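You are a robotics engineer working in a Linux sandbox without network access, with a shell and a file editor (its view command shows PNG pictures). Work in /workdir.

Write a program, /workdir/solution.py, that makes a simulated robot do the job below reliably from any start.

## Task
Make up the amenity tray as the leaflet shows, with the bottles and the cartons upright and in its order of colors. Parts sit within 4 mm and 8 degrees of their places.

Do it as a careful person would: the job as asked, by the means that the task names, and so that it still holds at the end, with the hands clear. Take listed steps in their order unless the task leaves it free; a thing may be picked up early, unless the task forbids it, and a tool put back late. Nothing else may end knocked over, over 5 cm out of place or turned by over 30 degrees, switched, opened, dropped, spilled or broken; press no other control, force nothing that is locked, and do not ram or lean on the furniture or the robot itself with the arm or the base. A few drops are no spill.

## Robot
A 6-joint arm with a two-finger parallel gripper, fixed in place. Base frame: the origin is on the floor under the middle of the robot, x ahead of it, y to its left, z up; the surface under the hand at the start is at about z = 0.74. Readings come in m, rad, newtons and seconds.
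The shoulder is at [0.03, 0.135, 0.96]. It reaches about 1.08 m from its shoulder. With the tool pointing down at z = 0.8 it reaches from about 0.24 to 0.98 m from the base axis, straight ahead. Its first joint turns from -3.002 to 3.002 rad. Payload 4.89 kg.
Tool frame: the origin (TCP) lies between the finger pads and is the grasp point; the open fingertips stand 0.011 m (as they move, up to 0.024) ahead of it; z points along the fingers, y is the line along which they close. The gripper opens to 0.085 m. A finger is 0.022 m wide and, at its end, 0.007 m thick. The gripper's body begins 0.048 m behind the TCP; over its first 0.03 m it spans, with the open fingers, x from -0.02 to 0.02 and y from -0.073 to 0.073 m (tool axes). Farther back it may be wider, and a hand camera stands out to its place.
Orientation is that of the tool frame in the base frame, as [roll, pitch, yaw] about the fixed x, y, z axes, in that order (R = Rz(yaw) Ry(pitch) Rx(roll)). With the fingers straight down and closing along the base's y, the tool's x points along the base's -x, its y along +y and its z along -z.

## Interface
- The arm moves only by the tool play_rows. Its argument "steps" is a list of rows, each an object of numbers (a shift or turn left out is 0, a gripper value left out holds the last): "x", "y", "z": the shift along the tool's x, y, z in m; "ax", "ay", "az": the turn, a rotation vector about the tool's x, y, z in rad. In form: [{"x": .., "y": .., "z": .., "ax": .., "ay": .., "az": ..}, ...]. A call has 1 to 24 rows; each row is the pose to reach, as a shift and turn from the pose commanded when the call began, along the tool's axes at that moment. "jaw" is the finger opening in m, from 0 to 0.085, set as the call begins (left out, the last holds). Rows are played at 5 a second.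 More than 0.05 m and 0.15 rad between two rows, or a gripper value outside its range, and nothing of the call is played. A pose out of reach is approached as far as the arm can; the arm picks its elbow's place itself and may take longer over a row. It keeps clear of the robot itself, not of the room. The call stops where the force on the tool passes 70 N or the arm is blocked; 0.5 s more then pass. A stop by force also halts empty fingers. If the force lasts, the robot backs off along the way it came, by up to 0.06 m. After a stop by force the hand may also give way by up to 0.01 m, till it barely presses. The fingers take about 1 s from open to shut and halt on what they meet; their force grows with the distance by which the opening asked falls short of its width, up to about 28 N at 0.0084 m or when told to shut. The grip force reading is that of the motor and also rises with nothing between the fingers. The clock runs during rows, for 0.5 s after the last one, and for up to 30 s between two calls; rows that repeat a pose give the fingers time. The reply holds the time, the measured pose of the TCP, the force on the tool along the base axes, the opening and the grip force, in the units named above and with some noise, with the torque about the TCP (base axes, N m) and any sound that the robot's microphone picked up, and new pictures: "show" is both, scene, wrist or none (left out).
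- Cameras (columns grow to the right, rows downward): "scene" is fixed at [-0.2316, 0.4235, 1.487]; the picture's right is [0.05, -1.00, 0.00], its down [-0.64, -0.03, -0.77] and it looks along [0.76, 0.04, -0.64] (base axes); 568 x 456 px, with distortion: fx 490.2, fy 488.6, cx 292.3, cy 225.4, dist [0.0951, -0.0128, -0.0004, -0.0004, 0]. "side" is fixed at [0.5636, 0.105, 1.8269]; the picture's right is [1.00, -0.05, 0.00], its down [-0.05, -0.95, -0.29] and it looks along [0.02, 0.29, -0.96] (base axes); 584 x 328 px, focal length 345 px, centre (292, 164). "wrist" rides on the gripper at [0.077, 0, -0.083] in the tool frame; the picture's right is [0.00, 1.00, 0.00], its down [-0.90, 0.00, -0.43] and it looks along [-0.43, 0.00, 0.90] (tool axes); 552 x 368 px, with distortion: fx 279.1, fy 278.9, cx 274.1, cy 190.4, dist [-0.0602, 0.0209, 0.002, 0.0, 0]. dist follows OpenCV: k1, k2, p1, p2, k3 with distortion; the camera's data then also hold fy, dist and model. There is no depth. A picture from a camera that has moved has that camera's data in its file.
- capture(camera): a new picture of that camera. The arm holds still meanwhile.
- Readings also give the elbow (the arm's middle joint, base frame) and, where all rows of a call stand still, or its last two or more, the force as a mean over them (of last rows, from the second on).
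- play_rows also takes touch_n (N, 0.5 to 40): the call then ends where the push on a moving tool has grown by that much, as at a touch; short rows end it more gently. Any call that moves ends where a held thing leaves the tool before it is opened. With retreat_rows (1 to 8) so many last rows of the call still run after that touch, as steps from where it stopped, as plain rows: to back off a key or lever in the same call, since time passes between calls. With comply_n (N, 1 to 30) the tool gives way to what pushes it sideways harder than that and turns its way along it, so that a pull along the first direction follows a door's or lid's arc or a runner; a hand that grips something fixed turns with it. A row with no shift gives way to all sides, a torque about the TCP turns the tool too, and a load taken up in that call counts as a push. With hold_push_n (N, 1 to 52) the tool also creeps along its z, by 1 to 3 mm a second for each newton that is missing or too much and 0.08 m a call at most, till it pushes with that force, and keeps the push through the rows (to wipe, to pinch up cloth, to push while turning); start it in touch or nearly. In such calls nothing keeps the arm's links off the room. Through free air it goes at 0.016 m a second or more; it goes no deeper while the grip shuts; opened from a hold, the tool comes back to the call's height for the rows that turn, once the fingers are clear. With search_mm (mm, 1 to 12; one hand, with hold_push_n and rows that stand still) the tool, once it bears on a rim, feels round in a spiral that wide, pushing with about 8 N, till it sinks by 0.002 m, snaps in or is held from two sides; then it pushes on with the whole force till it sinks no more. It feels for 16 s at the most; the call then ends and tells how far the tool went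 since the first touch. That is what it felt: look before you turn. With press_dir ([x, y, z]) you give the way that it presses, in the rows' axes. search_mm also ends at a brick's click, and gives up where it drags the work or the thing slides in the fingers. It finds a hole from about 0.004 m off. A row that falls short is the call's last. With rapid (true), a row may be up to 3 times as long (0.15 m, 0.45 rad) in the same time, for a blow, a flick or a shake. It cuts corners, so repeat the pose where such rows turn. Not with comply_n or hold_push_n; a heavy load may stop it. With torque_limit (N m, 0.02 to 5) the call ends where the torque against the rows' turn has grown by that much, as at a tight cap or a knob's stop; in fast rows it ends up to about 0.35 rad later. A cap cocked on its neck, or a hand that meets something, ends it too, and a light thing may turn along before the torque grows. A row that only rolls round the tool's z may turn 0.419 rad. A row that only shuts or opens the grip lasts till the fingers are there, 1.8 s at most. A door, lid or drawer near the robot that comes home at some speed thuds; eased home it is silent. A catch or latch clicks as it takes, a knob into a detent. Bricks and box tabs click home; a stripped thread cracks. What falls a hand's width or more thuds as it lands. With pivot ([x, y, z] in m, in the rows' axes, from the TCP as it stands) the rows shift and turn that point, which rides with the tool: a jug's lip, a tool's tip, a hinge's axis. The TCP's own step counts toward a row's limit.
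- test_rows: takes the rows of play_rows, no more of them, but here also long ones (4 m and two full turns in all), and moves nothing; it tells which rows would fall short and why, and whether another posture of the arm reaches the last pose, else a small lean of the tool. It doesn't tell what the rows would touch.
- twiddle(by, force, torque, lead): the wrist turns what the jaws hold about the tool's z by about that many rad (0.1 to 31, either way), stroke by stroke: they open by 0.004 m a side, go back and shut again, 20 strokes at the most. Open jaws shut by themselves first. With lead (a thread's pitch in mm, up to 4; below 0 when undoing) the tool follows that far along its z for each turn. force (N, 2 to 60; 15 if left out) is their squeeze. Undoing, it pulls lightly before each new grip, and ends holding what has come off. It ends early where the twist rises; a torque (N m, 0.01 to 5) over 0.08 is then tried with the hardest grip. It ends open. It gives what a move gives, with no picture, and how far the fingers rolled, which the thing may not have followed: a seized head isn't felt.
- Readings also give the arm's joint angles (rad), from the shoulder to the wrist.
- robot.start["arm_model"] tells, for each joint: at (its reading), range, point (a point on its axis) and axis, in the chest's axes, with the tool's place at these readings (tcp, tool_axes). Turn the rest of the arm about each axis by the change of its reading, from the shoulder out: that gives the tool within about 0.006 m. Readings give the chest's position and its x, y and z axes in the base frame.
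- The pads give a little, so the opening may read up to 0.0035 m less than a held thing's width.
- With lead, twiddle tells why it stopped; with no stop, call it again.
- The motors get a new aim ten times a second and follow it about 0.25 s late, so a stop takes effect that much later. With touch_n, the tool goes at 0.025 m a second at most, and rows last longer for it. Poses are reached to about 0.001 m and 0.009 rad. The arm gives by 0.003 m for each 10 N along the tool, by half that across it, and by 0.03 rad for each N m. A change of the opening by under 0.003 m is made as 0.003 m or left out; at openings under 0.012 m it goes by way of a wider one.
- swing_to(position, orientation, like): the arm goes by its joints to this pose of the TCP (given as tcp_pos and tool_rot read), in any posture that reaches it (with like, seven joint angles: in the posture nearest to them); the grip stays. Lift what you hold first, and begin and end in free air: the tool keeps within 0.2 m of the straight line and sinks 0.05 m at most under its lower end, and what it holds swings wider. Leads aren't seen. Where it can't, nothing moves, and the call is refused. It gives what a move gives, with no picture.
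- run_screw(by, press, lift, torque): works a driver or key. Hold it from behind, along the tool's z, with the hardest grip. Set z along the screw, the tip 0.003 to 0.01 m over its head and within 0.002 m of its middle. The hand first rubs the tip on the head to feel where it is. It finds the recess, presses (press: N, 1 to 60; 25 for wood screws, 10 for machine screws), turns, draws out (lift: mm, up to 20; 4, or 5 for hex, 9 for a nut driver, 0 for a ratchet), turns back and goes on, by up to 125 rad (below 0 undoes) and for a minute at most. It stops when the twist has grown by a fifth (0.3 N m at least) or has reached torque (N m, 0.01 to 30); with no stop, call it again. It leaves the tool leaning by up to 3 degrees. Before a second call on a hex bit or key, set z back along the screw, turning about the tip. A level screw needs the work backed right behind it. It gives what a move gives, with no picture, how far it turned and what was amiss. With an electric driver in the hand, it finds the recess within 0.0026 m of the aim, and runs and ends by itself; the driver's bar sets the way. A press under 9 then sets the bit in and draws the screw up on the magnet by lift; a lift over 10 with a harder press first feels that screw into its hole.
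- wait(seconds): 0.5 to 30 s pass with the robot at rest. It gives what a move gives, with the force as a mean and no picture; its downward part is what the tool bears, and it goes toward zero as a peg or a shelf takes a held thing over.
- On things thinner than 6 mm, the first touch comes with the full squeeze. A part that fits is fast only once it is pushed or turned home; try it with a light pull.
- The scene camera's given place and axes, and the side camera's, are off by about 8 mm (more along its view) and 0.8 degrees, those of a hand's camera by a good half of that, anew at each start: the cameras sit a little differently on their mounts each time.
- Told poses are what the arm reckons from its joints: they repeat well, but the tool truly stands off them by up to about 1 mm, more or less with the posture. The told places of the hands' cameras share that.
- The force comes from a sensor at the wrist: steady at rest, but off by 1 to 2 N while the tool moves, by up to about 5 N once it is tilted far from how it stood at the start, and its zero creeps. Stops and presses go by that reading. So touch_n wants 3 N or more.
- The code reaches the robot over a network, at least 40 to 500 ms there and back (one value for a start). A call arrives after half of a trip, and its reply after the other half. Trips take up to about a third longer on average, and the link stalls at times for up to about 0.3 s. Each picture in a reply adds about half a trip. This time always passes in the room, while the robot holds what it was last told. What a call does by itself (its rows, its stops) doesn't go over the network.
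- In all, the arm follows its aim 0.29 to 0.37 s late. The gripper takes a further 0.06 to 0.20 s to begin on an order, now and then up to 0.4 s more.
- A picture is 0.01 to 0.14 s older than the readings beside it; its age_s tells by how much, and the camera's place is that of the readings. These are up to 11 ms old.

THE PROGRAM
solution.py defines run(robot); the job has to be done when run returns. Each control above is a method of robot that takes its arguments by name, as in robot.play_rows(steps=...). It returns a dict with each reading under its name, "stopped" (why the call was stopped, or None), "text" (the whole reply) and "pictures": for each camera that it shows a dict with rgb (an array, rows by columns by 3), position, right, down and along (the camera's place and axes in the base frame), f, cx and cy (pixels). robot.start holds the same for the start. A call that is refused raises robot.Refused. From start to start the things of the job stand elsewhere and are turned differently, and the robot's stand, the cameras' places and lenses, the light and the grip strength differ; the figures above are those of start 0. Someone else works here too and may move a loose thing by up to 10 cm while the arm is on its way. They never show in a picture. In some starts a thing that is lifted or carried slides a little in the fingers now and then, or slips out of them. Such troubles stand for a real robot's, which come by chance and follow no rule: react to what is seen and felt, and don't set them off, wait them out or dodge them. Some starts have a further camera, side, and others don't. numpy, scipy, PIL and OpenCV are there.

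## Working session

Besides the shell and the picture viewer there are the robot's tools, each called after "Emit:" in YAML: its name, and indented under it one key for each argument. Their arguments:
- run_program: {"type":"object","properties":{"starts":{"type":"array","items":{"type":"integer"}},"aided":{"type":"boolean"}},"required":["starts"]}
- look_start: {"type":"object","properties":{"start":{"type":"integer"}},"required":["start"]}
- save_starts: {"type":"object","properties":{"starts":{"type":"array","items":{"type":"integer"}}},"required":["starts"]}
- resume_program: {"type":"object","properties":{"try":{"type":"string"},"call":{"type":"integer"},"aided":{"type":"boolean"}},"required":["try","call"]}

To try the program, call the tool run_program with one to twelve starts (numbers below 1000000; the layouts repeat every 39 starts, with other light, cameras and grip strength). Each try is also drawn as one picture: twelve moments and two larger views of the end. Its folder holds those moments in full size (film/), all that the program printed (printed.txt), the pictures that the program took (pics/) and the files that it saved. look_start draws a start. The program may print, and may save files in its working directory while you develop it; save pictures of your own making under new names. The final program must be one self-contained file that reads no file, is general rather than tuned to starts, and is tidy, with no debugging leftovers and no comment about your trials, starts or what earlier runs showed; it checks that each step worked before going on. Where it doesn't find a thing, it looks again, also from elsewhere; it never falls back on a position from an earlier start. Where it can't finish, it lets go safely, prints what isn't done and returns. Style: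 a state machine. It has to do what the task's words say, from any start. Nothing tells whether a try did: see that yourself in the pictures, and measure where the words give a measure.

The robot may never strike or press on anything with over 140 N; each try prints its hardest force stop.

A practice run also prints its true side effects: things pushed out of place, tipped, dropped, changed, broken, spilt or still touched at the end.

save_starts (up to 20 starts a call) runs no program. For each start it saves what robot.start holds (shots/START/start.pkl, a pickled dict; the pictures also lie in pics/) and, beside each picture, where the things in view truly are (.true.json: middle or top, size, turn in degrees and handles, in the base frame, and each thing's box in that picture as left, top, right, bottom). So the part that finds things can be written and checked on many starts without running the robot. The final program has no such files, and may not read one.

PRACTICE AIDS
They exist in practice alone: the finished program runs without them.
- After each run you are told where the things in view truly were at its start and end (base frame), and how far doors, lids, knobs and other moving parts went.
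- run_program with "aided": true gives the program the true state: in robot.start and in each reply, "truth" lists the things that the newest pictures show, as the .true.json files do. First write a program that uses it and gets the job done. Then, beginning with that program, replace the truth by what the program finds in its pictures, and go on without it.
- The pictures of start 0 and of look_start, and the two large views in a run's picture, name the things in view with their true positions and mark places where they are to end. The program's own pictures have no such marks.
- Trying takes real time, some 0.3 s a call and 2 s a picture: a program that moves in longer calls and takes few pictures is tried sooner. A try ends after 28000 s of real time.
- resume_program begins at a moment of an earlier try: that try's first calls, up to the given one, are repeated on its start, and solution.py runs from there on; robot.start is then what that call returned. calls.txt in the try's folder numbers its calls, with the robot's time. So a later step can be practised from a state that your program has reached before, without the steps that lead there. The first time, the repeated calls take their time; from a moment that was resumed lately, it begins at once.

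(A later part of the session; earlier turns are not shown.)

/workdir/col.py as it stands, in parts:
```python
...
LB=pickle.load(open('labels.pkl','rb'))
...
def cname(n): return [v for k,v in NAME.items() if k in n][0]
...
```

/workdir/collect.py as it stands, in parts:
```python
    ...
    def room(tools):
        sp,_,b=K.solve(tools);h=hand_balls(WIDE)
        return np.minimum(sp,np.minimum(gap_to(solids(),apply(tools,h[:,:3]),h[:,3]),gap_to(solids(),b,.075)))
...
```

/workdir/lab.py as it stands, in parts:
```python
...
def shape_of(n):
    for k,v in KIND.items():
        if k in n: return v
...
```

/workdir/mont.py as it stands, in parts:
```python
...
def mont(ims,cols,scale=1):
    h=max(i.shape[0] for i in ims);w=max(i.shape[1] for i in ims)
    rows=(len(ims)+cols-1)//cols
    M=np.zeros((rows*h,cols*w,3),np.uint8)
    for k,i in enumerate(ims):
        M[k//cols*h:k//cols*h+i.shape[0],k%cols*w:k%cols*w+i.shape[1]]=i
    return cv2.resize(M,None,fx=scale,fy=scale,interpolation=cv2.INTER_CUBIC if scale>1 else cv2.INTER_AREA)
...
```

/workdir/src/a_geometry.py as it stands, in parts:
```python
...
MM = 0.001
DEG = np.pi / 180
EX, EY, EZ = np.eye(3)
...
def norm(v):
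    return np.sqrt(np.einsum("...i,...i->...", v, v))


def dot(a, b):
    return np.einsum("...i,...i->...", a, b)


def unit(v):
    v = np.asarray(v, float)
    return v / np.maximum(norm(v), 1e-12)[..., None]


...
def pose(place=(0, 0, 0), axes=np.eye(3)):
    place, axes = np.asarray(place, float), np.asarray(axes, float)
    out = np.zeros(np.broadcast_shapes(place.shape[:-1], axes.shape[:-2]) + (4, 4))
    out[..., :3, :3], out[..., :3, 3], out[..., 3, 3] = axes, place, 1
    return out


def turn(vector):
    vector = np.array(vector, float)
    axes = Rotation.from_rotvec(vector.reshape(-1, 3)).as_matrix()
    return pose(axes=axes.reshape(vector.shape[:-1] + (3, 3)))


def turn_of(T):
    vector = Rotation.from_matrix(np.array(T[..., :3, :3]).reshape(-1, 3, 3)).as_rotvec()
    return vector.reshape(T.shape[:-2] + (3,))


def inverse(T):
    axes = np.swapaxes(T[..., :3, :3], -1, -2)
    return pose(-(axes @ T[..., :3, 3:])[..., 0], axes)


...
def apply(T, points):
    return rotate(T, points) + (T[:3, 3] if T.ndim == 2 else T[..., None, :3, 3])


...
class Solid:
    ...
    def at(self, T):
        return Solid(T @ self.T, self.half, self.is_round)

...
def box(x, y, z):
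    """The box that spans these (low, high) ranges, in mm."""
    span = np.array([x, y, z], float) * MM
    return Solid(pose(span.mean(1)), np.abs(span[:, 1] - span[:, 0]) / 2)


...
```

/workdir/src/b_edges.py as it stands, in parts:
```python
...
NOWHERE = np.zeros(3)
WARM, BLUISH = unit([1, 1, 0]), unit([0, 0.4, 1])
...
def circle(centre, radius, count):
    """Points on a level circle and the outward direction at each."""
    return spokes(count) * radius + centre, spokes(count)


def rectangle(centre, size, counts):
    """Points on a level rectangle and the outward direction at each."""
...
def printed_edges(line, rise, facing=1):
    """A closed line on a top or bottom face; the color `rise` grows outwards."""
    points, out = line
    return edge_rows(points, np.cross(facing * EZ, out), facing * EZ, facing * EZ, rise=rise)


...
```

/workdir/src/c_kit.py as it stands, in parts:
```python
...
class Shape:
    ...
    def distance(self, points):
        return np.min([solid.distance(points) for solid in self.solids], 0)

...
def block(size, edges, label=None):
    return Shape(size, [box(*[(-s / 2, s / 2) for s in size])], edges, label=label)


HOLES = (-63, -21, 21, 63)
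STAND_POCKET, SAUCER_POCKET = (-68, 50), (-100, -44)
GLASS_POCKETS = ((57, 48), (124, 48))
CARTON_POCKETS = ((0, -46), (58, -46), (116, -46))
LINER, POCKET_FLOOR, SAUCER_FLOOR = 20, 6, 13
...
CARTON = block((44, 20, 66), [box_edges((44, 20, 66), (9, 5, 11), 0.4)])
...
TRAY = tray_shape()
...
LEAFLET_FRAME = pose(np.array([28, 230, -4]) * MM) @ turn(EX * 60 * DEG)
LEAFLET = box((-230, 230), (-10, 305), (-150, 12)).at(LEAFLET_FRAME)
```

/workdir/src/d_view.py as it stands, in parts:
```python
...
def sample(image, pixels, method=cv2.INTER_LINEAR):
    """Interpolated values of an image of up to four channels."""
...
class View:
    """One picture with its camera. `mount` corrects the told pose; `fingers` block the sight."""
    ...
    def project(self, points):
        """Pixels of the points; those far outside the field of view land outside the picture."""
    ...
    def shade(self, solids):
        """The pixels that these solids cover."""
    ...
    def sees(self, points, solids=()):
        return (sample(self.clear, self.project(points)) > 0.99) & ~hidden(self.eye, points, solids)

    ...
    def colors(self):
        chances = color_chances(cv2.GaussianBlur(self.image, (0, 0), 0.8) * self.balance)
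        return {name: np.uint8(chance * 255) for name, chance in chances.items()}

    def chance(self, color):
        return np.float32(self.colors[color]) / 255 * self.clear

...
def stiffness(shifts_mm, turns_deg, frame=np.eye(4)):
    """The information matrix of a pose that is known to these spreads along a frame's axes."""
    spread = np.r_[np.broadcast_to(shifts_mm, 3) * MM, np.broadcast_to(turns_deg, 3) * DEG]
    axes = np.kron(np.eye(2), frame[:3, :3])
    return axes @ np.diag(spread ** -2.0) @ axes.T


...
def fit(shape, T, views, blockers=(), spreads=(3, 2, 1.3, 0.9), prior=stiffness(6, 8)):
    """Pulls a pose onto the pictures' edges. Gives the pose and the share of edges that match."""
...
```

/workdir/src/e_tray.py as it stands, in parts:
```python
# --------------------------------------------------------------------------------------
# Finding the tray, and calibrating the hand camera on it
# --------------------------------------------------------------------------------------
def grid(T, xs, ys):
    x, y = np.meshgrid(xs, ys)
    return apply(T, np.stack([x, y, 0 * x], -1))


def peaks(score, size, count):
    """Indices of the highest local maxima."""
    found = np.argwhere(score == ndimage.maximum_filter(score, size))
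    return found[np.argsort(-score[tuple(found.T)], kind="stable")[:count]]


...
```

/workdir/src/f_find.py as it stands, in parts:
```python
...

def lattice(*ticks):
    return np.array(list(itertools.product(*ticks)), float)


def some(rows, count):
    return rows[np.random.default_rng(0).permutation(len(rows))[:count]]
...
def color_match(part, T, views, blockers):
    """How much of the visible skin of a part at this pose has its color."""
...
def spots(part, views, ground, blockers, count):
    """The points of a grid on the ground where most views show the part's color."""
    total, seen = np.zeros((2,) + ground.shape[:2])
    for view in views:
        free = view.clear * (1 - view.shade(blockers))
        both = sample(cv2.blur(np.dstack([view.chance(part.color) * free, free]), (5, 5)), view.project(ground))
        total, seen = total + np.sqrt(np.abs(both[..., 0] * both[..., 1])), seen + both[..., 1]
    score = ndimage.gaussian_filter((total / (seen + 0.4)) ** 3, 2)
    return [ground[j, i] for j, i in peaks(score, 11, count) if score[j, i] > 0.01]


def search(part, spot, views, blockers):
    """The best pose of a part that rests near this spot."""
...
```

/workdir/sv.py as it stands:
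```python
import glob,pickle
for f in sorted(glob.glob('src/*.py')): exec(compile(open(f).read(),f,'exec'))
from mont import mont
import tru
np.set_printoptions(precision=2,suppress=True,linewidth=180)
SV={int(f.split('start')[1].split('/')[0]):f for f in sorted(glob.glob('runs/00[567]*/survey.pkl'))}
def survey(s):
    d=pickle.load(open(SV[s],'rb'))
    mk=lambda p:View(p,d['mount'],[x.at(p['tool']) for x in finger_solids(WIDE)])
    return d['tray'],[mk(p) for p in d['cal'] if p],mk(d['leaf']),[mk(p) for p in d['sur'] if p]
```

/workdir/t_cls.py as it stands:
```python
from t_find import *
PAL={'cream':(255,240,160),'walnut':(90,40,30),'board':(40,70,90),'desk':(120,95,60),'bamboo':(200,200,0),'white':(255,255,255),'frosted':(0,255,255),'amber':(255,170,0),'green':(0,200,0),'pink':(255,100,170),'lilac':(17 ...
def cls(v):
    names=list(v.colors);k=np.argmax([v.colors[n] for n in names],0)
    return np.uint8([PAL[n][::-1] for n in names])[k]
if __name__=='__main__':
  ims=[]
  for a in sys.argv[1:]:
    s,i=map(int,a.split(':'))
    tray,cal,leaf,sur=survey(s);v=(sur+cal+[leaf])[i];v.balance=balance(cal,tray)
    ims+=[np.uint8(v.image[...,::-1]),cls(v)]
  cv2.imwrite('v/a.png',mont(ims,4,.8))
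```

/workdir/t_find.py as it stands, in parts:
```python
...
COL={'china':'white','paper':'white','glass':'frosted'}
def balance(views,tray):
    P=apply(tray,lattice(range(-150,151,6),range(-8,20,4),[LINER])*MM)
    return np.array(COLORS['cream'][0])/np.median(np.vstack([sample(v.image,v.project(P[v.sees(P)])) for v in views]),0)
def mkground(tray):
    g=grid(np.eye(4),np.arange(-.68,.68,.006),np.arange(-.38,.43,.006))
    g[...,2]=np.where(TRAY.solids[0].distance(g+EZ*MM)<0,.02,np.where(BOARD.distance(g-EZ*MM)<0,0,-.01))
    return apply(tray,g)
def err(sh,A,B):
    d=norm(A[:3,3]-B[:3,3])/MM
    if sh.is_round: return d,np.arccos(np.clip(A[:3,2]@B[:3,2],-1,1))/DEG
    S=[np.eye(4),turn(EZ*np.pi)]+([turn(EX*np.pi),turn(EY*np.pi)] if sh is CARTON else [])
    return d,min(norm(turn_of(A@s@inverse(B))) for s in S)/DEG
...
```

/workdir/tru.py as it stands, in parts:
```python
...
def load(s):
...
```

View /workdir/v/a.png

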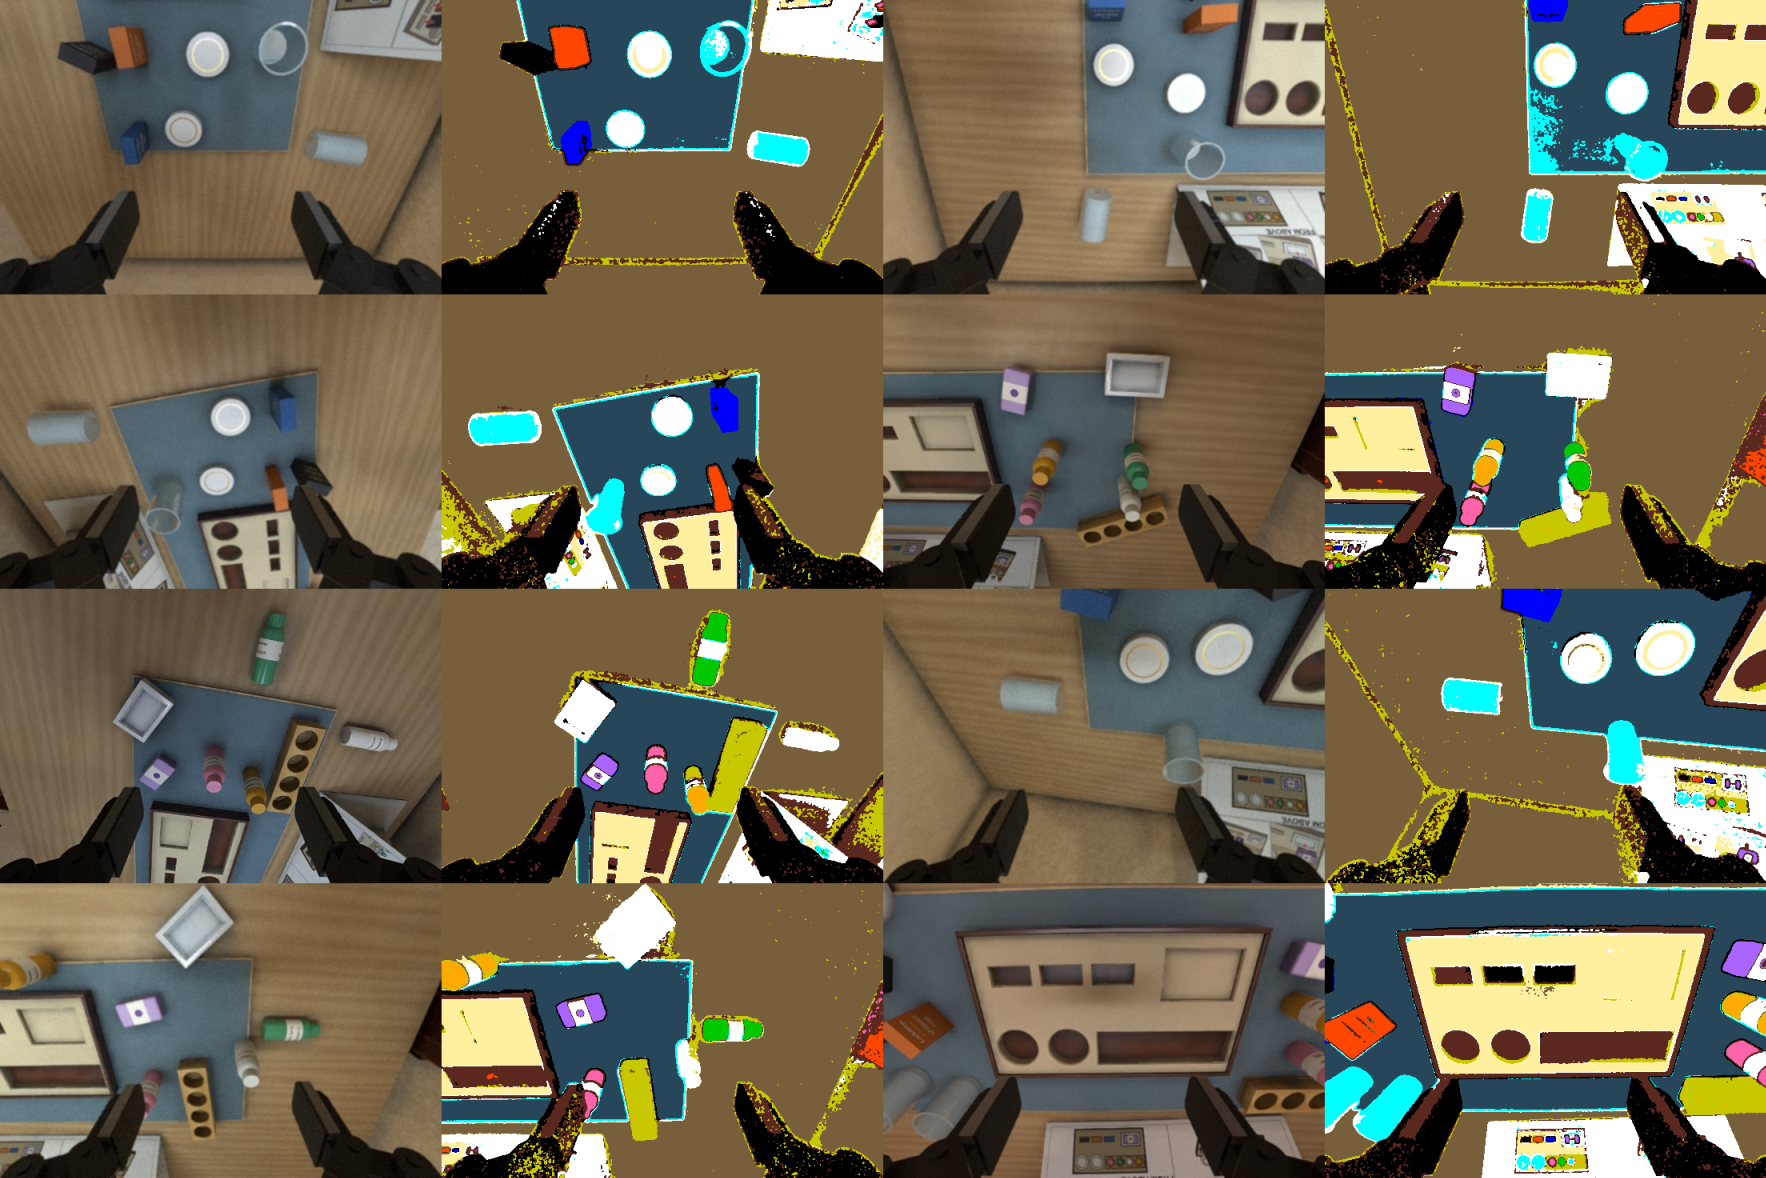

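```bash
cd /workdir && python - <<'EOF'
s=open('/workdir/src/f_find.py').read()
a=s.index("    total, seen = np.zeros((2,) + ground");b=s.index("    return [ground[j, i]")
s=s[:a]+'''    chances = np.array([sample(cv2.blur(view.chance(part.color), (5, 5)), view.project(ground)) for view in views])
    likely, score = chances.max(0) > 0.3, np.zeros(ground.shape[:2])
    seen = np.array([view.sees(ground[likely] + EZ * 0.005, blockers) for view in views])
    score[likely] = ((np.abs(chances[:, likely]) ** 0.5 * seen).sum(0) / (seen.sum(0) + 0.4)) ** 3
    score = ndimage.gaussian_filter(score, 2)
'''+s[b:]
open('/workdir/src/f_find.py','w').write(s)
EOF
cat > t_find2.py <<'EOF'
from t_find import *
cv2.setNumThreads(1)
ORDER=['lilac','green','pink','blue','orange','amber','black','paper','china','bamboo','white','glass']
for s in map(int,sys.argv[1:]):
    tray,cal,leaf,sur=survey(s);views=cal+sur;b=balance(cal,tray)
    for v in views: v.balance=b
    g=mkground(tray);out=[];t0=time.time();bl=[LEAFLET.at(tray)]+TRAY.at(tray)
    for n,T,q,_ in sorted(LB[s],key=lambda l:ORDER.index(cname(l[0]))):
        c=cname(n);p=NS(shape=shape_of(n),color=COL.get(c,c));R=[]
        for sp in spots(p,views,g,bl,2):
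            vs=[v for v in views if v.sees(sp[None])[0]]
            for P,sh in search(p,sp,vs,bl):
                e=min(err(p.shape,P,U) for m,U,_,_ in LB[s] if m==n)
                R.append((sh,color_match(p,P,vs,bl),e,P))
        R.sort(key=lambda r:-r[0]-.3*r[1]);r=R[0];W=[x for x in R if x[2][0]>20];F=[x for x in R if x[2][0]<20 and x[2][1]>30]
        out.append(f"{c[:4]} {r[0]:.2f}/{r[1]:.2f}"+(' BAD%.0f/%.0f'%r[2] if r[2][0]>1.5 or r[2][1]>3 else '')+(' w%.2f/%.2f'%W[0][:2] if W and W[0][0]>.35 else '')+(' f%.2f'%F[0][0] if F and F[0][0]>r[0]-.15 else ''))
        bl=bl+p.shape.at(r[3])
    print(s,'|'.join(out),round(time.time()-t0),flush=True)
EOF
export OMP_NUM_THREADS=1; (python t_find2.py 0 1 2 3 4 5 6 7 10 11 13 15 17 18 > /tmp/a.txt &  python t_find2.py 19 21 24 26 27 28 29 30 31 33 34 35 36 38 > /tmp/b.txt; wait); cat /tmp/a.txt /tmp/b.txt
```

```text
0 lila 0.83/0.95 f0.79|gree 0.79/0.88|pink 0.85/0.83|blue 0.86/0.93 w0.38/0.31|oran 0.87/0.90|ambe 0.83/0.57 w0.40/0.16|blac 0.90/0.84 w0.36/0.02|pape 0.83/0.62 BAD1/177 f0.83|pape 0.81/0.65 w0.43/0.94 f0.73|chin 0.89/0.90 BAD0/180 w0.40/0.60 f0.89|bamb 0.90/0.77 BAD0/180 f0.90|whit 0.70/0.62 w0.40/0.87|glas 0.80/0.75|glas 0.67/0.81 f0.62 28
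1 lila 0.84/0.95 f0.79|gree 0.79/0.92|pink 0.83/0.68|blue 0.87/0.83|oran 0.84/0.88|ambe 0.85/0.55|blac 0.92/0.85 w0.54/0.00|pape 0.77/0.64 w0.40/0.95 f0.74|pape 0.76/0.60 w0.40/0.95 f0.67|chin 0.92/0.93 BAD0/180 w0.46/0.51 f0.92|bamb 0.84/0.84 BAD0/180 f0.84|whit 0.74/0.78 w0.36/0.91|glas 0.85/0.67 f0.73|glas 0.67/0.82 f0.63 27
2 lila 0.84/0.94 f0.80|gree 0.81/0.86|pink 0.82/0.69|blue 0.87/0.73|oran 0.89/0.97 w0.37/0.46|ambe 0.80/0.54 w0.36/0.36|blac 0.87/0.91|pape 0.84/0.68 f0.74|pape 0.90/0.63 BAD1/177 f0.90|chin 0.85/0.93 f0.84|bamb 0.87/0.79 BAD0/180 f0.87|whit 0.71/0.41|glas 0.64/0.84 f0.62|glas 0.73/0.71 27
3 lila 0.75/0.96 f0.72|gree 0.71/0.88|pink 0.66/0.67|blue 0.77/0.88|oran 0.71/0.95|ambe 0.69/0.51 w0.65/0.05|blac 0.75/0.93 w0.50/0.01|pape 0.62/0.64 w0.41/0.74 f0.63|pape 0.79/0.69 BAD2/176 w0.41/0.74 f0.79|chin 0.74/0.88 w0.37/0.65 f0.74|bamb 0.76/0.70 BAD0/180 f0.76|whit 0.76/0.76|glas 0.67/0.70 f0.60|glas 0.60/0.80 BAD1/179 f0.60 29
4 lila 0.76/0.91 f0.71|gree 0.69/0.78|pink 0.82/0.66|blue 0.77/0.71|oran 0.87/0.97 w0.77/0.02|ambe 0.78/0.47 w0.72/0.10|blac 0.82/0.73|pape 0.75/0.70 w0.40/0.91 f0.74|pape 0.81/0.67 BAD1/177 w0.40/0.91 f0.81|chin 0.89/0.89 BAD0/180 w0.56/0.89 f0.89|bamb 0.84/0.86 BAD0/179 f0.84|whit 0.38/0.87 BAD258/84 w0.38/0.87|glas 0.76/0.64 f0.62|glas 0.63/0.75 f0.55 27
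5 lila 0.84/0.90 f0.79|gree 0.73/0.94 w0.38/0.30|pink 0.75/0.74|blue 0.88/0.83|oran 0.88/0.92|ambe 0.84/0.67|blac 0.91/0.77|pape 0.78/0.59 w0.45/0.89|pape 0.95/0.62 w0.45/0.89 f0.91|chin 0.86/0.84 BAD0/180 w0.54/0.72 f0.86|bamb 0.84/0.80 BAD0/180 w0.40/0.49 f0.84|whit 0.29/0.82 BAD181/86|glas 0.78/0.76 f0.64|glas 0.66/0.81 f0.54 30
6 lila 0.79/0.96 f0.75|gree 0.74/0.78 w0.36/0.30|pink 0.78/0.72|blue 0.90/0.96|oran 0.88/0.98|ambe 0.83/0.61|blac 0.92/0.87 w0.87/0.00|pape 0.87/0.64 BAD1/177 w0.43/0.94 f0.87|pape 0.71/0.59 w0.43/0.94 f0.57|chin 0.90/0.88 BAD0/180 w0.67/0.95 f0.90|bamb 0.79/0.89 BAD0/179 f0.79|whit 0.79/0.62 w0.36/0.88|glas 0.79/0.73 f0.71|glas 0.74/0.81 f0.69 28
7 lila 0.80/0.95 f0.76|gree 0.79/0.94|pink 0.79/0.75 w0.42/0.00|blue 0.94/0.91|oran 0.87/0.98|ambe 0.81/0.46|blac 0.87/0.89 w0.53/0.02|pape 0.78/0.66 w0.45/0.92 f0.75|pape 0.85/0.62 BAD1/177 w0.45/0.92 f0.85|chin 0.89/0.93 BAD0/180 f0.89|bamb 0.88/0.82 BAD0/180 w0.40/0.14 f0.88|whit 0.76/0.43 w0.43/0.84|glas 0.80/0.72 f0.70|glas 0.94/0.69 28
10 lila 0.88/0.95 f0.84|gree 0.77/0.82 w0.43/0.12|pink 0.88/0.85|blue 0.96/0.93|oran 0.95/0.97|ambe 0.87/0.65|blac 0.95/0.87|pape 0.88/0.57 w0.45/0.94 f0.80|pape 0.85/0.60 BAD1/179 w0.45/0.94 f0.85|chin 0.91/0.90 BAD0/180 f0.91|bamb 0.93/0.82 BAD0/180 w0.39/0.38 f0.93|whit 0.80/0.61 w0.37/0.79|glas 0.77/0.76 w0.36/0.50 f0.70|glas 0.70/0.78 BAD3/178 w0.36/0.50 f0.70 25
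11 lila 0.77/0.96 f0.75|gree 0.75/0.86|pink 0.80/0.72|blue 0.90/0.93|oran 0.91/0.97|ambe 0.83/0.60|blac 0.91/0.82|pape 0.77/0.69 BAD0/179 w0.42/0.91 f0.77|pape 0.87/0.70 BAD1/177 w0.42/0.91 f0.87|chin 0.85/0.89 BAD0/180 w0.56/0.87 f0.85|bamb 0.84/0.86 BAD0/179 f0.84|whit 0.72/0.53 w0.42/0.90|glas 0.81/0.68|glas 0.66/0.81 f0.58 28
13 lila 0.76/0.96 f0.71|gree 0.63/0.73 w0.40/0.21|pink 0.81/0.80|blue 0.80/0.69|oran 0.83/0.97|ambe 0.77/0.69 w0.41/0.95|blac 0.80/0.84 w0.80/0.23|pape 0.73/0.73 BAD0/179 w0.37/0.93 f0.73|pape 0.82/0.65 BAD1/177 w0.37/0.93 f0.82|chin 0.77/0.89 BAD0/180 f0.77|bamb 0.85/0.77 BAD0/179 f0.85|whit 0.77/0.56|glas 0.70/0.64 f0.59|glas 0.78/0.64 f0.68 29
15 lila 0.86/0.96 f0.84|gree 0.80/0.92|pink 0.85/0.79|blue 0.92/0.85|oran 0.92/0.94|ambe 0.82/0.43|blac 0.92/0.82 w0.59/0.01|pape 0.83/0.65 w0.46/0.93 f0.80|pape 0.81/0.57 w0.46/0.93 f0.78|chin 0.84/0.91 BAD0/180 w0.54/0.84 f0.84|bamb 0.87/0.78 BAD0/180 f0.87|whit 0.35/0.88 BAD225/85 w0.35/0.88|glas 0.78/0.81 f0.70|glas 0.74/0.61 f0.68 29
17 lila 0.84/0.96 f0.80|gree 0.75/0.76|pink 0.83/0.82|blue 0.90/0.92|oran 0.88/0.98|ambe 0.82/0.46|blac 0.87/0.88|pape 0.79/0.60 w0.38/0.89 f0.76|pape 0.89/0.64 BAD2/176 w0.38/0.89 f0.89|chin 0.86/0.87 w0.61/0.67 f0.85|bamb 0.86/0.76 BAD0/180 f0.86|whit 0.77/0.56 w0.39/0.79 f0.64|glas 0.76/0.76 f0.70|glas 0.79/0.69 w0.75/0.00 f0.70 25
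18 lila 0.85/0.96 f0.80|gree 0.81/0.90|pink 0.84/0.80|blue 0.89/0.93 w0.36/0.77|oran 0.88/0.91|ambe 0.85/0.52|blac 0.90/0.83 w0.52/0.01|pape 0.89/0.55 BAD1/176 w0.42/0.95 f0.89|pape 0.82/0.50 w0.42/0.95 f0.75|chin 0.89/0.89 BAD0/180 w0.67/0.91 f0.89|bamb 0.93/0.77 BAD0/180 w0.41/0.22 f0.93|whit 0.35/0.88 BAD175/99 w0.35/0.88|glas 0.83/0.66 f0.73|glas 0.77/0.75 f0.66 28
19 lila 0.84/0.95 f0.77|gree 0.80/0.87|pink 0.81/0.73|blue 0.90/0.65|oran 0.87/0.97 w0.84/0.08|ambe 0.83/0.50 w0.74/0.16|blac 0.90/0.69|pape 0.80/0.70 BAD0/179 w0.39/0.96 f0.80|pape 0.85/0.77 BAD1/177 w0.39/0.96 f0.85|chin 0.90/0.95 BAD0/180 w0.41/0.69 f0.90|bamb 0.82/0.90 BAD0/179 f0.82|whit 0.39/0.90 BAD314/85 w0.39/0.90|glas 0.77/0.67|glas 0.66/0.77 f0.59 28
21 lila 0.72/0.95 f0.68|gree 0.68/0.77 w0.38/0.21|pink 0.77/0.72|blue 0.82/0.89|oran 0.79/0.79|ambe 0.77/0.53|blac 0.81/0.84|pape 0.88/0.88 w0.36/0.96 f0.88|pape 0.78/0.60 BAD1/177 w0.36/0.96 f0.78|chin 0.83/0.88 BAD0/179 f0.83|bamb 0.85/0.82 BAD1/179 f0.85|whit 0.76/0.45|glas 0.79/0.61|glas 0.63/0.77 f0.57 27
24 lila 0.87/0.96 f0.82|gree 0.73/0.66|pink 0.82/0.80|blue 0.93/0.91|oran 0.84/0.77|ambe 0.81/0.64|blac 0.88/0.81|pape 0.78/0.70 f0.76|pape 0.86/0.70 BAD1/177 f0.86|chin 0.89/0.92 BAD0/180 w0.46/0.92 f0.89|bamb 0.89/0.86 BAD0/180 f0.89|whit 0.79/0.56|glas 0.80/0.72 f0.66|glas 0.71/0.82 f0.66 28
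26 lila 0.89/0.97 f0.86|gree 0.82/0.91|pink 0.86/0.78|blue 0.88/0.83|oran 0.92/0.97|ambe 0.83/0.61|blac 0.98/0.93|pape 0.83/0.78 BAD1/177 f0.83|pape 0.98/0.60 f0.90|chin 0.93/0.87 BAD0/180 f0.93|bamb 0.89/0.80 BAD0/180 f0.89|whit 0.81/0.60|glas 0.85/0.66 f0.76|glas 0.78/0.75 f0.70 31
27 lila 0.58/0.88 f0.52|gree 0.68/0.88 w0.37/0.25|pink 0.71/0.77 w0.58/0.00|blue 0.72/0.78|oran 0.76/0.91 w0.70/0.00|ambe 0.71/0.56|blac 0.77/0.78|pape 0.69/0.74 BAD1/179 f0.69|pape 0.65/0.85 BAD0/167 w0.43/0.93 f0.65|chin 0.81/0.89 BAD0/180 f0.81|bamb 0.80/0.90 BAD0/179 f0.80|whit 0.66/0.87 BAD540/106 w0.66/0.87|glas 0.58/0.79 f0.55|glas 0.61/0.60 29
28 lila 0.85/0.94 f0.81|gree 0.75/0.90 w0.41/0.18|pink 0.84/0.77|blue 0.86/0.92|oran 0.89/0.98|ambe 0.83/0.41|blac 0.90/0.81|pape 0.77/0.73 BAD1/179 w0.39/0.97 f0.77|pape 0.85/0.67 BAD1/177 w0.39/0.97 f0.85|chin 0.81/0.85 w0.46/0.73|bamb 0.79/0.81|whit 0.45/0.63 BAD346/71 w0.45/0.63|glas 0.70/0.78 f0.62|glas 0.63/0.79 BAD3/177 f0.63 25
29 lila 0.75/0.96 f0.71|gree 0.74/0.87|pink 0.74/0.76|blue 0.87/0.87|oran 0.71/0.95|ambe 0.75/0.58|blac 0.82/0.83|pape 0.91/0.76 f0.89|pape 0.78/0.84 BAD1/177 f0.78|chin 0.82/0.90 BAD0/180 w0.37/0.88 f0.82|bamb 0.81/0.77 BAD0/179 f0.81|whit 0.29/0.89 BAD178/84|glas 0.70/0.76 f0.56|glas 0.67/0.80 f0.57 28
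30 lila 0.69/0.94 f0.66|gree 0.60/0.62|pink 0.69/0.58|blue 0.69/0.64|oran 0.76/0.96 w0.69/0.06|ambe 0.67/0.46|blac 0.72/0.69|pape 0.71/0.72 BAD1/179 f0.71|pape 0.78/0.74 BAD0/176 f0.78|chin 0.78/0.88 BAD0/180 w0.42/0.93 f0.78|bamb 0.70/0.74 f0.68|whit 0.35/0.90 BAD222/84 w0.35/0.90|glas 0.68/0.54 f0.55|glas 0.59/0.68 f0.55 30
31 lila 0.76/0.96 f0.72|gree 0.71/0.86|pink 0.70/0.79|blue 0.88/0.69|oran 0.80/0.90|ambe 0.72/0.54|blac 0.72/0.87 w0.47/0.00|pape 0.74/0.58 BAD1/180 f0.74|pape 0.77/0.68 BAD1/179 f0.77|chin 0.85/0.85 BAD0/179 f0.85|bamb 0.74/0.76 f0.73|whit 0.75/0.47|glas 0.76/0.56|glas 0.61/0.71 f0.58 28
33 lila 0.83/0.97 f0.79|gree 0.69/0.64|pink 0.78/0.79|blue 0.87/0.86|oran 0.87/0.98|ambe 0.84/0.56|blac 0.89/0.95|pape 0.76/0.66 w0.36/0.91 f0.75|pape 0.92/0.69 BAD1/176 w0.36/0.91 f0.92|chin 0.89/0.87 BAD0/180 f0.89|bamb 0.88/0.84 BAD0/180 f0.88|whit 0.77/0.57 f0.65|glas 0.76/0.66 f0.65|glas 0.70/0.83 f0.65 27
34 lila 0.87/0.92 f0.86|gree 0.84/0.91 w0.45/0.20|pink 0.87/0.83|blue 0.87/0.90|oran 0.88/0.95|ambe 0.84/0.66|blac 0.94/0.91|pape 0.80/0.58 w0.44/0.97 f0.76|pape 0.92/0.59 w0.44/0.97 f0.84|chin 0.94/0.92 BAD0/179 w0.67/0.89 f0.94|bamb 0.86/0.87 BAD0/180 w0.35/0.20 f0.86|whit 0.82/0.66 w0.39/0.93|glas 0.90/0.69|glas 0.84/0.68 27
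35 lila 0.84/0.96 f0.80|gree 0.70/0.86|pink 0.81/0.79|blue 0.94/0.90|oran 0.86/0.97|ambe 0.83/0.64|blac 0.87/0.86 w0.87/0.00|pape 0.79/0.65 BAD1/178 w0.41/0.93 f0.79|pape 0.74/0.62 w0.41/0.93 f0.73|chin 0.89/0.91 BAD0/180 w0.41/0.66 f0.89|bamb 0.88/0.76 BAD0/180 f0.88|whit 0.77/0.69|glas 0.89/0.65|glas 0.94/0.65 28
36 lila 0.75/0.95 f0.70|gree 0.61/0.65|pink 0.79/0.71|blue 0.80/0.82|oran 0.79/0.97|ambe 0.69/0.56|blac 0.77/0.87 w0.35/0.21|pape 0.83/0.66 f0.80|pape 0.81/0.62 w0.44/0.91 f0.80|chin 0.86/0.90 BAD0/180 w0.67/0.92 f0.86|bamb 0.74/0.77 w0.36/0.20 f0.74|whit 0.44/0.74 BAD323/93 w0.44/0.74|glas 0.51/0.83 BAD2/175 f0.51|glas 0.48/0.66 BAD3/5 f0.37 24
38 lila 0.81/0.95 f0.77|gree 0.70/0.73|pink 0.83/0.74|blue 0.88/0.74|oran 0.87/0.97|ambe 0.85/0.54|blac 0.93/0.79 w0.47/0.03|pape 0.80/0.63 f0.76|pape 0.81/0.69 BAD1/178 f0.81|chin 0.88/0.90 BAD0/179 w0.68/0.74 f0.88|bamb 0.90/0.77 BAD0/180 w0.38/0.25 f0.90|whit 0.50/0.68 BAD411/91 w0.50/0.68|glas 0.73/0.78 f0.71|glas 0.68/0.81 f0.61 26
```

```bash
cd /workdir && cat > t_leaf.py <<'EOF'
from t_cls import *
ims=[]
for s in sorted(SV):
    tray,cal,leaf,sur=survey(s)
    g=grid(tray@LEAFLET_FRAME,np.arange(-.02,.23,.001),np.arange(.13,-.03,-.001))
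    im=np.uint8(np.clip(sample(leaf.image,leaf.project(g))*balance(cal,tray),0,255)[...,::-1]).copy();cv2.putText(im,str(s),(2,12),0,.4,(0,0,255));ims.append(im)
cv2.imwrite('v/a.png',mont(ims,7,1))
tray,cal,leaf,sur=survey(27);leaf.balance=balance(cal,tray)
cv2.imwrite('v/b.png',mont([np.uint8(leaf.image[...,::-1]),cls(leaf)],2,1.5))
EOF
python t_leaf.py
```

```text
(no output)
```

View /workdir/v/a.png

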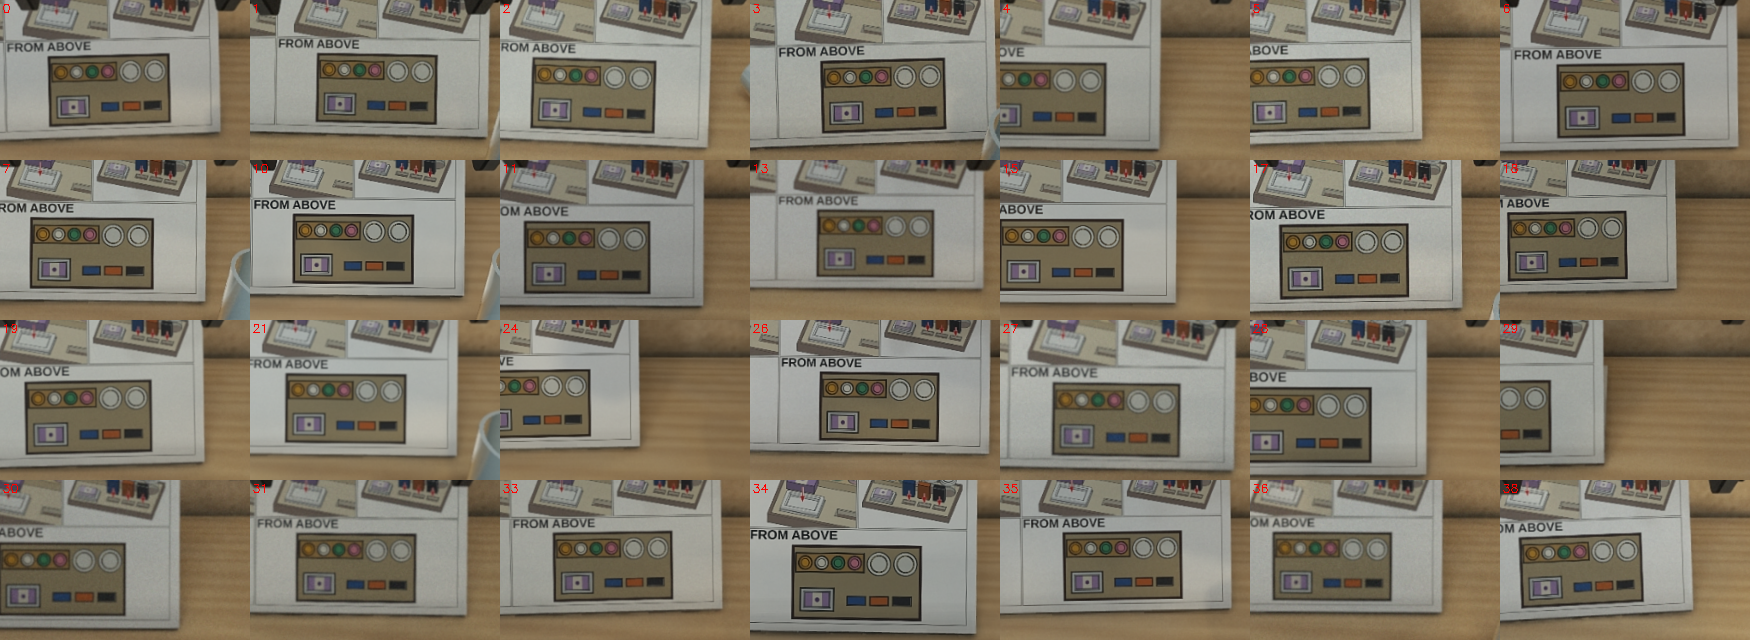

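View /workdir/v/b.png

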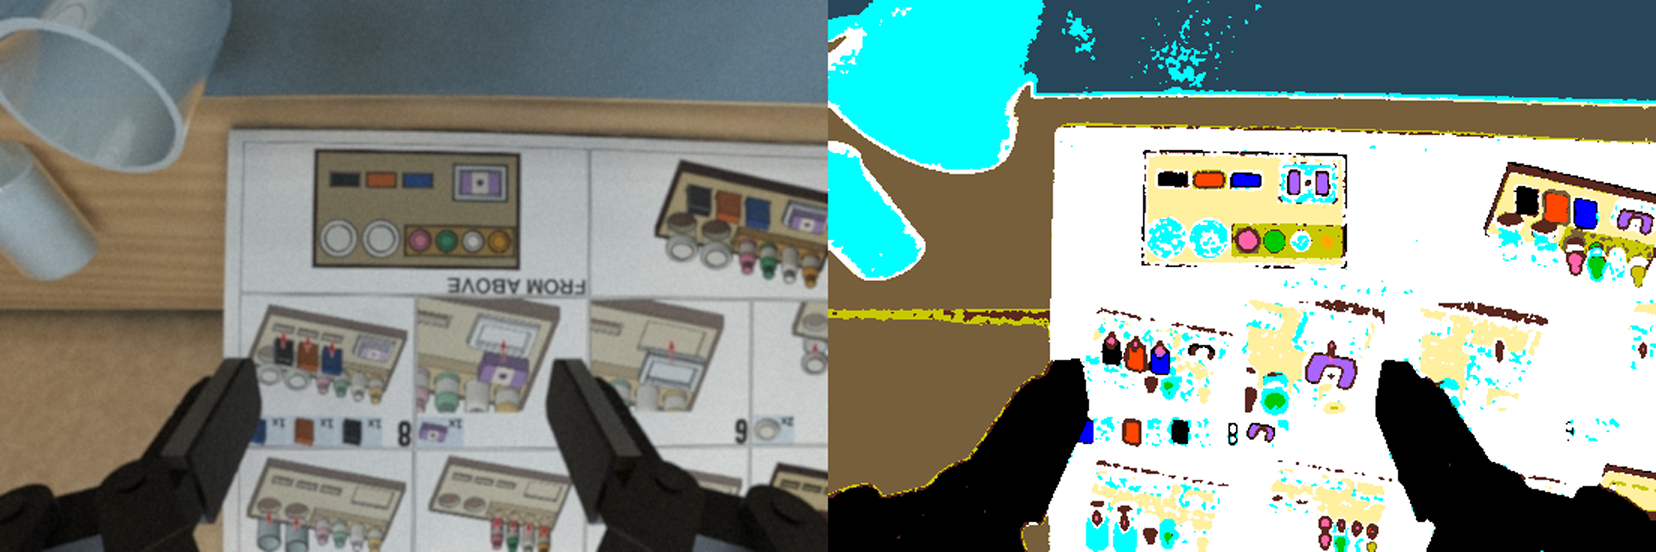

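```bash
cd /workdir
python - <<'EOF'
s=open('/workdir/src/e_tray.py').read()
s=s.replace("# Finding the tray, and calibrating the hand camera on it","# Finding the tray, calibrating the hand camera on it, and reading the leaflet")
s=s.replace('''def peaks(score''','''def lattice(*ticks):
    return np.array(list(itertools.product(*ticks)), float)


def peaks(score''')
s+='''

def white_balance(views, tray):
    """The gains that give the bare middle of the liner its typical color."""
    strip = apply(tray, lattice(range(-150, 151, 6), range(-8, 20, 4), [LINER]) * MM)
    seen = np.vstack([sample(view.image, view.project(strip[view.sees(strip)])) for view in views])
    return np.float32(COLORS["cream"][0] / np.median(seen, 0))


def find_plan(view, room):
    """The pose of the leaflet's drawing of the tray from above, and how well it matches."""
    cell = 0.002
    sheet = grid(room @ LEAFLET_FRAME, np.arange(-0.35, 0.35, cell), np.arange(-0.04, 0.15, cell))
    tan = sum(view.chance(color) for color in ("cream", "bamboo", "desk", "walnut"))
    pale = sample(view.chance("white") + view.chance("frosted") - tan, view.project(sheet))
    points = grid(np.eye(4), np.arange(-40, 41) * cell, np.arange(-20, 21) * cell)
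    drawing = np.float32(PLAN.distance(points) > 0)
    for at in (*GLASS_POCKETS, SAUCER_POCKET):
        drawing[norm(points[..., :2] / (PLAN_SCALE * MM) - at) < 29] = 1
    score = cv2.matchTemplate(pale, drawing, cv2.TM_CCOEFF)
    fits = []
    for j, i in peaks(score, 9, 3):
        ray = sheet[j + drawing.shape[0] // 2, i + drawing.shape[1] // 2] - view.eye
        place = view.eye + ray * (room[2, 3] + PLAN_HEIGHT - view.eye[2]) / ray[2]
        guess = pose(place, (room @ LEAFLET_FRAME)[:3, :3])
        fits.append(fit(PLAN, guess, [view], (), (4, 3, 2, 1.3, 0.9), stiffness(10, (0.5, 0.5, 5))))
    return max(fits, key=lambda found: found[1])


def read_order(view, plan, places, colors):
    """Which of the colors the plan shows at each place, or None if that isn't clear."""
    patches = (np.array([(x, y, 0) for x, y in places])[:, None] + lattice((-4, 0, 4), (-4, 0, 4), [0]))
    pixels = view.project(apply(plan, patches * PLAN_SCALE * MM))
    chances = np.stack([sample(view.chance(color), pixels).mean(1) for color in colors], -1)
    rows, columns = linear_sum_assignment(-chances)
    return [colors[i] for i in columns] if np.sort(chances[rows, columns])[1] > 0.2 else None
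'''
open('/workdir/src/e_tray.py','w').write(s)
s=open('/workdir/src/f_find.py').read()
s=s.replace('''def lattice(*ticks):
    return np.array(list(itertools.product(*ticks)), float)


''','')
open('/workdir/src/f_find.py','w').write(s)
s=open('/workdir/src/c_kit.py').read()
s=s[:s.index("LEAFLET = box")]+'''PLAN_SCALE, PLAN_HEIGHT = 0.36, 0.0346
PLAN = block((118.8, 68.4, 1), [printed_edges(rectangle(NOWHERE, (118.8, 68.4), (20, 12)), BLUISH),
                                *[printed_edges(circle(np.array([*at, 0]) * PLAN_SCALE, 10.3, 12), -BLUISH)
                                  for at in GLASS_POCKETS]])
LEAFLET = [box((-315, 115), (-52, 256), (-12, 4)), box((-315, 115), (0, 230), (-130, 0))]
'''
open('/workdir/src/c_kit.py','w').write(s)
EOF
cat > t_leaf.py <<'EOF'
from t_cls import *
ims=[];P={};faces=[]
for s in sorted(SV):
    tray,cal,leaf,sur=survey(s);leaf.balance=white_balance(cal,tray)
    plan,q=find_plan(leaf,tray);P[s]=plan
    p2,q2=fit(PLAN,plan,[leaf]+cal+sur)
    print(s,round(q,2),(inverse(tray)@plan)[:3,3]/MM,(inverse(tray)@p2)[:3,3]/MM,turn_of(inverse(tray)@p2@turn(-EX*60*DEG))/DEG,read_order(leaf,plan,[(STAND_POCKET[0]+x,STAND_POCKET[1]) for x in HOLES],['green','pink','white','amber']),read_order(leaf,plan,CARTON_POCKETS,['black','blue','orange']))
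    if s in(2,29,13,24):
      for v in (sur[1],sur[3],View(tru.load(s)[0]['pictures']['scene'])):
        ims.append(np.uint8(v.image[...,::-1]*(1-.4*v.shade([x.at(plan) for x in LEAFLET])[...,None]*[1,0,1])))
    for n,T,_,_ in LB[s]:
        if 'carton' in n and (abs(T[2,2])<.5 or s in(27,30,36,3)):
            best=max(((dot(T[:3,1]*sd,unit(v.eye-T[:3,3]))/norm(v.eye-T[:3,3]),i,sd) for i,v in enumerate(cal+sur) for sd in(1,-1) if v.sees(apply(T,CARTON.hull)).all()))
            v=(cal+sur)[best[1]];g=grid(T@pose((0,.01*best[2],0))@turn(EX*np.pi/2),np.arange(-.025,.025,.0004)*-best[2],np.arange(.036,-.036,-.0004))
            faces.append(np.uint8(np.clip(sample(v.image,v.project(g))*1.5,0,255))[...,::-1])
cv2.imwrite('v/a.png',mont(ims,3,.6));cv2.imwrite('v/b.png',mont(faces,10));pickle.dump(P,open('plans.pkl','wb'))
EOF
python t_leaf.py
```

```text
0 0.98 [117.73 245.95  34.78] [117.7  246.46  34.35] [0.63 0.3  2.86] ['amber', 'white', 'green', 'pink'] ['blue', 'orange', 'black']
1 0.97 [133.87 247.89  34.82] [133.85 248.4   34.5 ] [-0.05  0.06 -1.7 ] ['amber', 'white', 'green', 'pink'] ['blue', 'orange', 'black']
2 0.97 [101.48 238.24  34.78] [101.56 238.6   34.65] [-0.18  0.27 -3.11] ['amber', 'white', 'green', 'pink'] ['blue', 'orange', 'black']
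3 0.96 [140.93 237.87  34.61] [140.83 238.38  34.54] [2.88 0.34 2.09] ['amber', 'white', 'green', 'pink'] ['blue', 'orange', 'black']
4 0.98 [ 55.31 232.81  34.56] [ 55.68 233.01  34.51] [-0.24  0.18 -0.82] ['amber', 'white', 'green', 'pink'] ['blue', 'orange', 'black']
5 0.97 [ 68.25 238.24  34.75] [ 68.   238.72  34.44] [0.4  0.09 2.03] ['amber', 'white', 'green', 'pink'] ['blue', 'orange', 'black']
6 0.97 [128.7  230.79  34.41] [128.53 231.16  34.19] [0.53 0.18 1.2 ] ['amber', 'white', 'green', 'pink'] ['blue', 'orange', 'black']
7 0.97 [100.22 240.74  34.73] [ 99.8 240.5  34.8] [ 0.25  0.25 -0.6 ] ['amber', 'white', 'green', 'pink'] ['blue', 'orange', 'black']
10 0.95 [110.99 246.53  35.26] [110.79 247.3   34.69] [-0.44  0.15 -0.48] ['amber', 'white', 'green', 'pink'] ['blue', 'orange', 'black']
11 0.98 [ 96.71 234.87  34.45] [ 96.67 234.98  34.58] [ 0.95  0.04 -0.3 ] ['amber', 'white', 'green', 'pink'] ['blue', 'orange', 'black']
13 0.99 [132.92 256.58  34.39] [132.75 256.35  34.72] [ 0.31  0.16 -0.55] ['amber', 'white', 'green', 'pink'] ['blue', 'orange', 'black']
15 0.96 [ 71.78 237.82  35.08] [ 71.98 238.72  34.5 ] [-0.57  0.1  -0.17] ['amber', 'white', 'green', 'pink'] ['blue', 'orange', 'black']
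17 0.96 [104.13 229.13  35.23] [104.38 230.14  34.63] [-1.1   0.17  1.22] ['amber', 'white', 'green', 'pink'] ['blue', 'orange', 'black']
18 0.96 [ 75.29 251.84  34.94] [ 75.39 252.76  34.27] [-0.21  0.11  1.84] ['amber', 'white', 'green', 'pink'] ['blue', 'orange', 'black']
19 0.98 [ 98.42 234.93  35.05] [ 98.52 235.74  34.58] [0.11 0.26 1.9 ] ['amber', 'white', 'green', 'pink'] ['blue', 'orange', 'black']
21 0.99 [103.58 247.84  34.81] [103.79 248.24  34.44] [-0.76  0.24 -0.65] ['amber', 'white', 'green', 'pink'] ['blue', 'orange', 'black']
24 0.97 [ 38.25 255.5   34.85] [ 37.77 256.05  34.34] [ 0.13 -0.13  1.2 ] ['amber', 'white', 'green', 'pink'] ['blue', 'orange', 'black']
26 0.96 [136.46 250.14  35.22] [136.67 251.13  34.37] [-0.48  0.38 -0.79] ['amber', 'white', 'green', 'pink'] ['blue', 'orange', 'black']
27 0.98 [123.92 231.66  34.62] [124.3 232.4  34. ] [-1.18  0.26 -0.82] ['amber', 'white', 'green', 'pink'] ['blue', 'orange', 'black']
28 0.97 [ 69.51 224.23  35.02] [ 69.45 224.79  34.87] [-0.28  0.17  0.17] ['amber', 'white', 'green', 'pink'] ['blue', 'orange', 'black']
29 0.97 [  2.84 235.12  34.88] [  4.16 235.19  34.82] [-0.33  0.78  2.38] ['amber', 'white', 'green', 'pink'] ['blue', 'orange', 'black']
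30 0.99 [ 73.43 232.63  34.65] [ 74.17 233.49  34.34] [-2.69 -0.1  -0.47] ['amber', 'white', 'green', 'pink'] ['blue', 'orange', 'black']
31 0.98 [113.5  249.05  34.69] [113.19 248.65  35.15] [-0.19 -0.07 -1.36] ['amber', 'white', 'green', 'pink'] ['blue', 'orange', 'black']
33 0.97 [121.02 251.13  35.23] [121.06 251.78  34.6 ] [-0.6   0.26  2.19] ['amber', 'white', 'green', 'pink'] ['blue', 'orange', 'black']
34 0.95 [115.01 226.78  35.23] [114.73 227.41  34.61] [ 0.02  0.07 -1.14] ['amber', 'white', 'green', 'pink'] ['blue', 'orange', 'black']
35 0.97 [130.66 252.17  34.97] [130.7  253.26  34.33] [-0.43 -0.14  1.74] ['amber', 'white', 'green', 'pink'] ['blue', 'orange', 'black']
36 0.99 [ 89.83 251.18  34.89] [ 89.96 251.63  34.37] [ 0.1   0.26 -0.18] ['amber', 'white', 'green', 'pink'] ['blue', 'orange', 'black']
38 0.97 [ 90.66 245.68  34.81] [ 90.6 246.3  34.3] [-0.01  0.12  4.2 ] ['amber', 'white', 'green', 'pink'] ['blue', 'orange', 'black']
```

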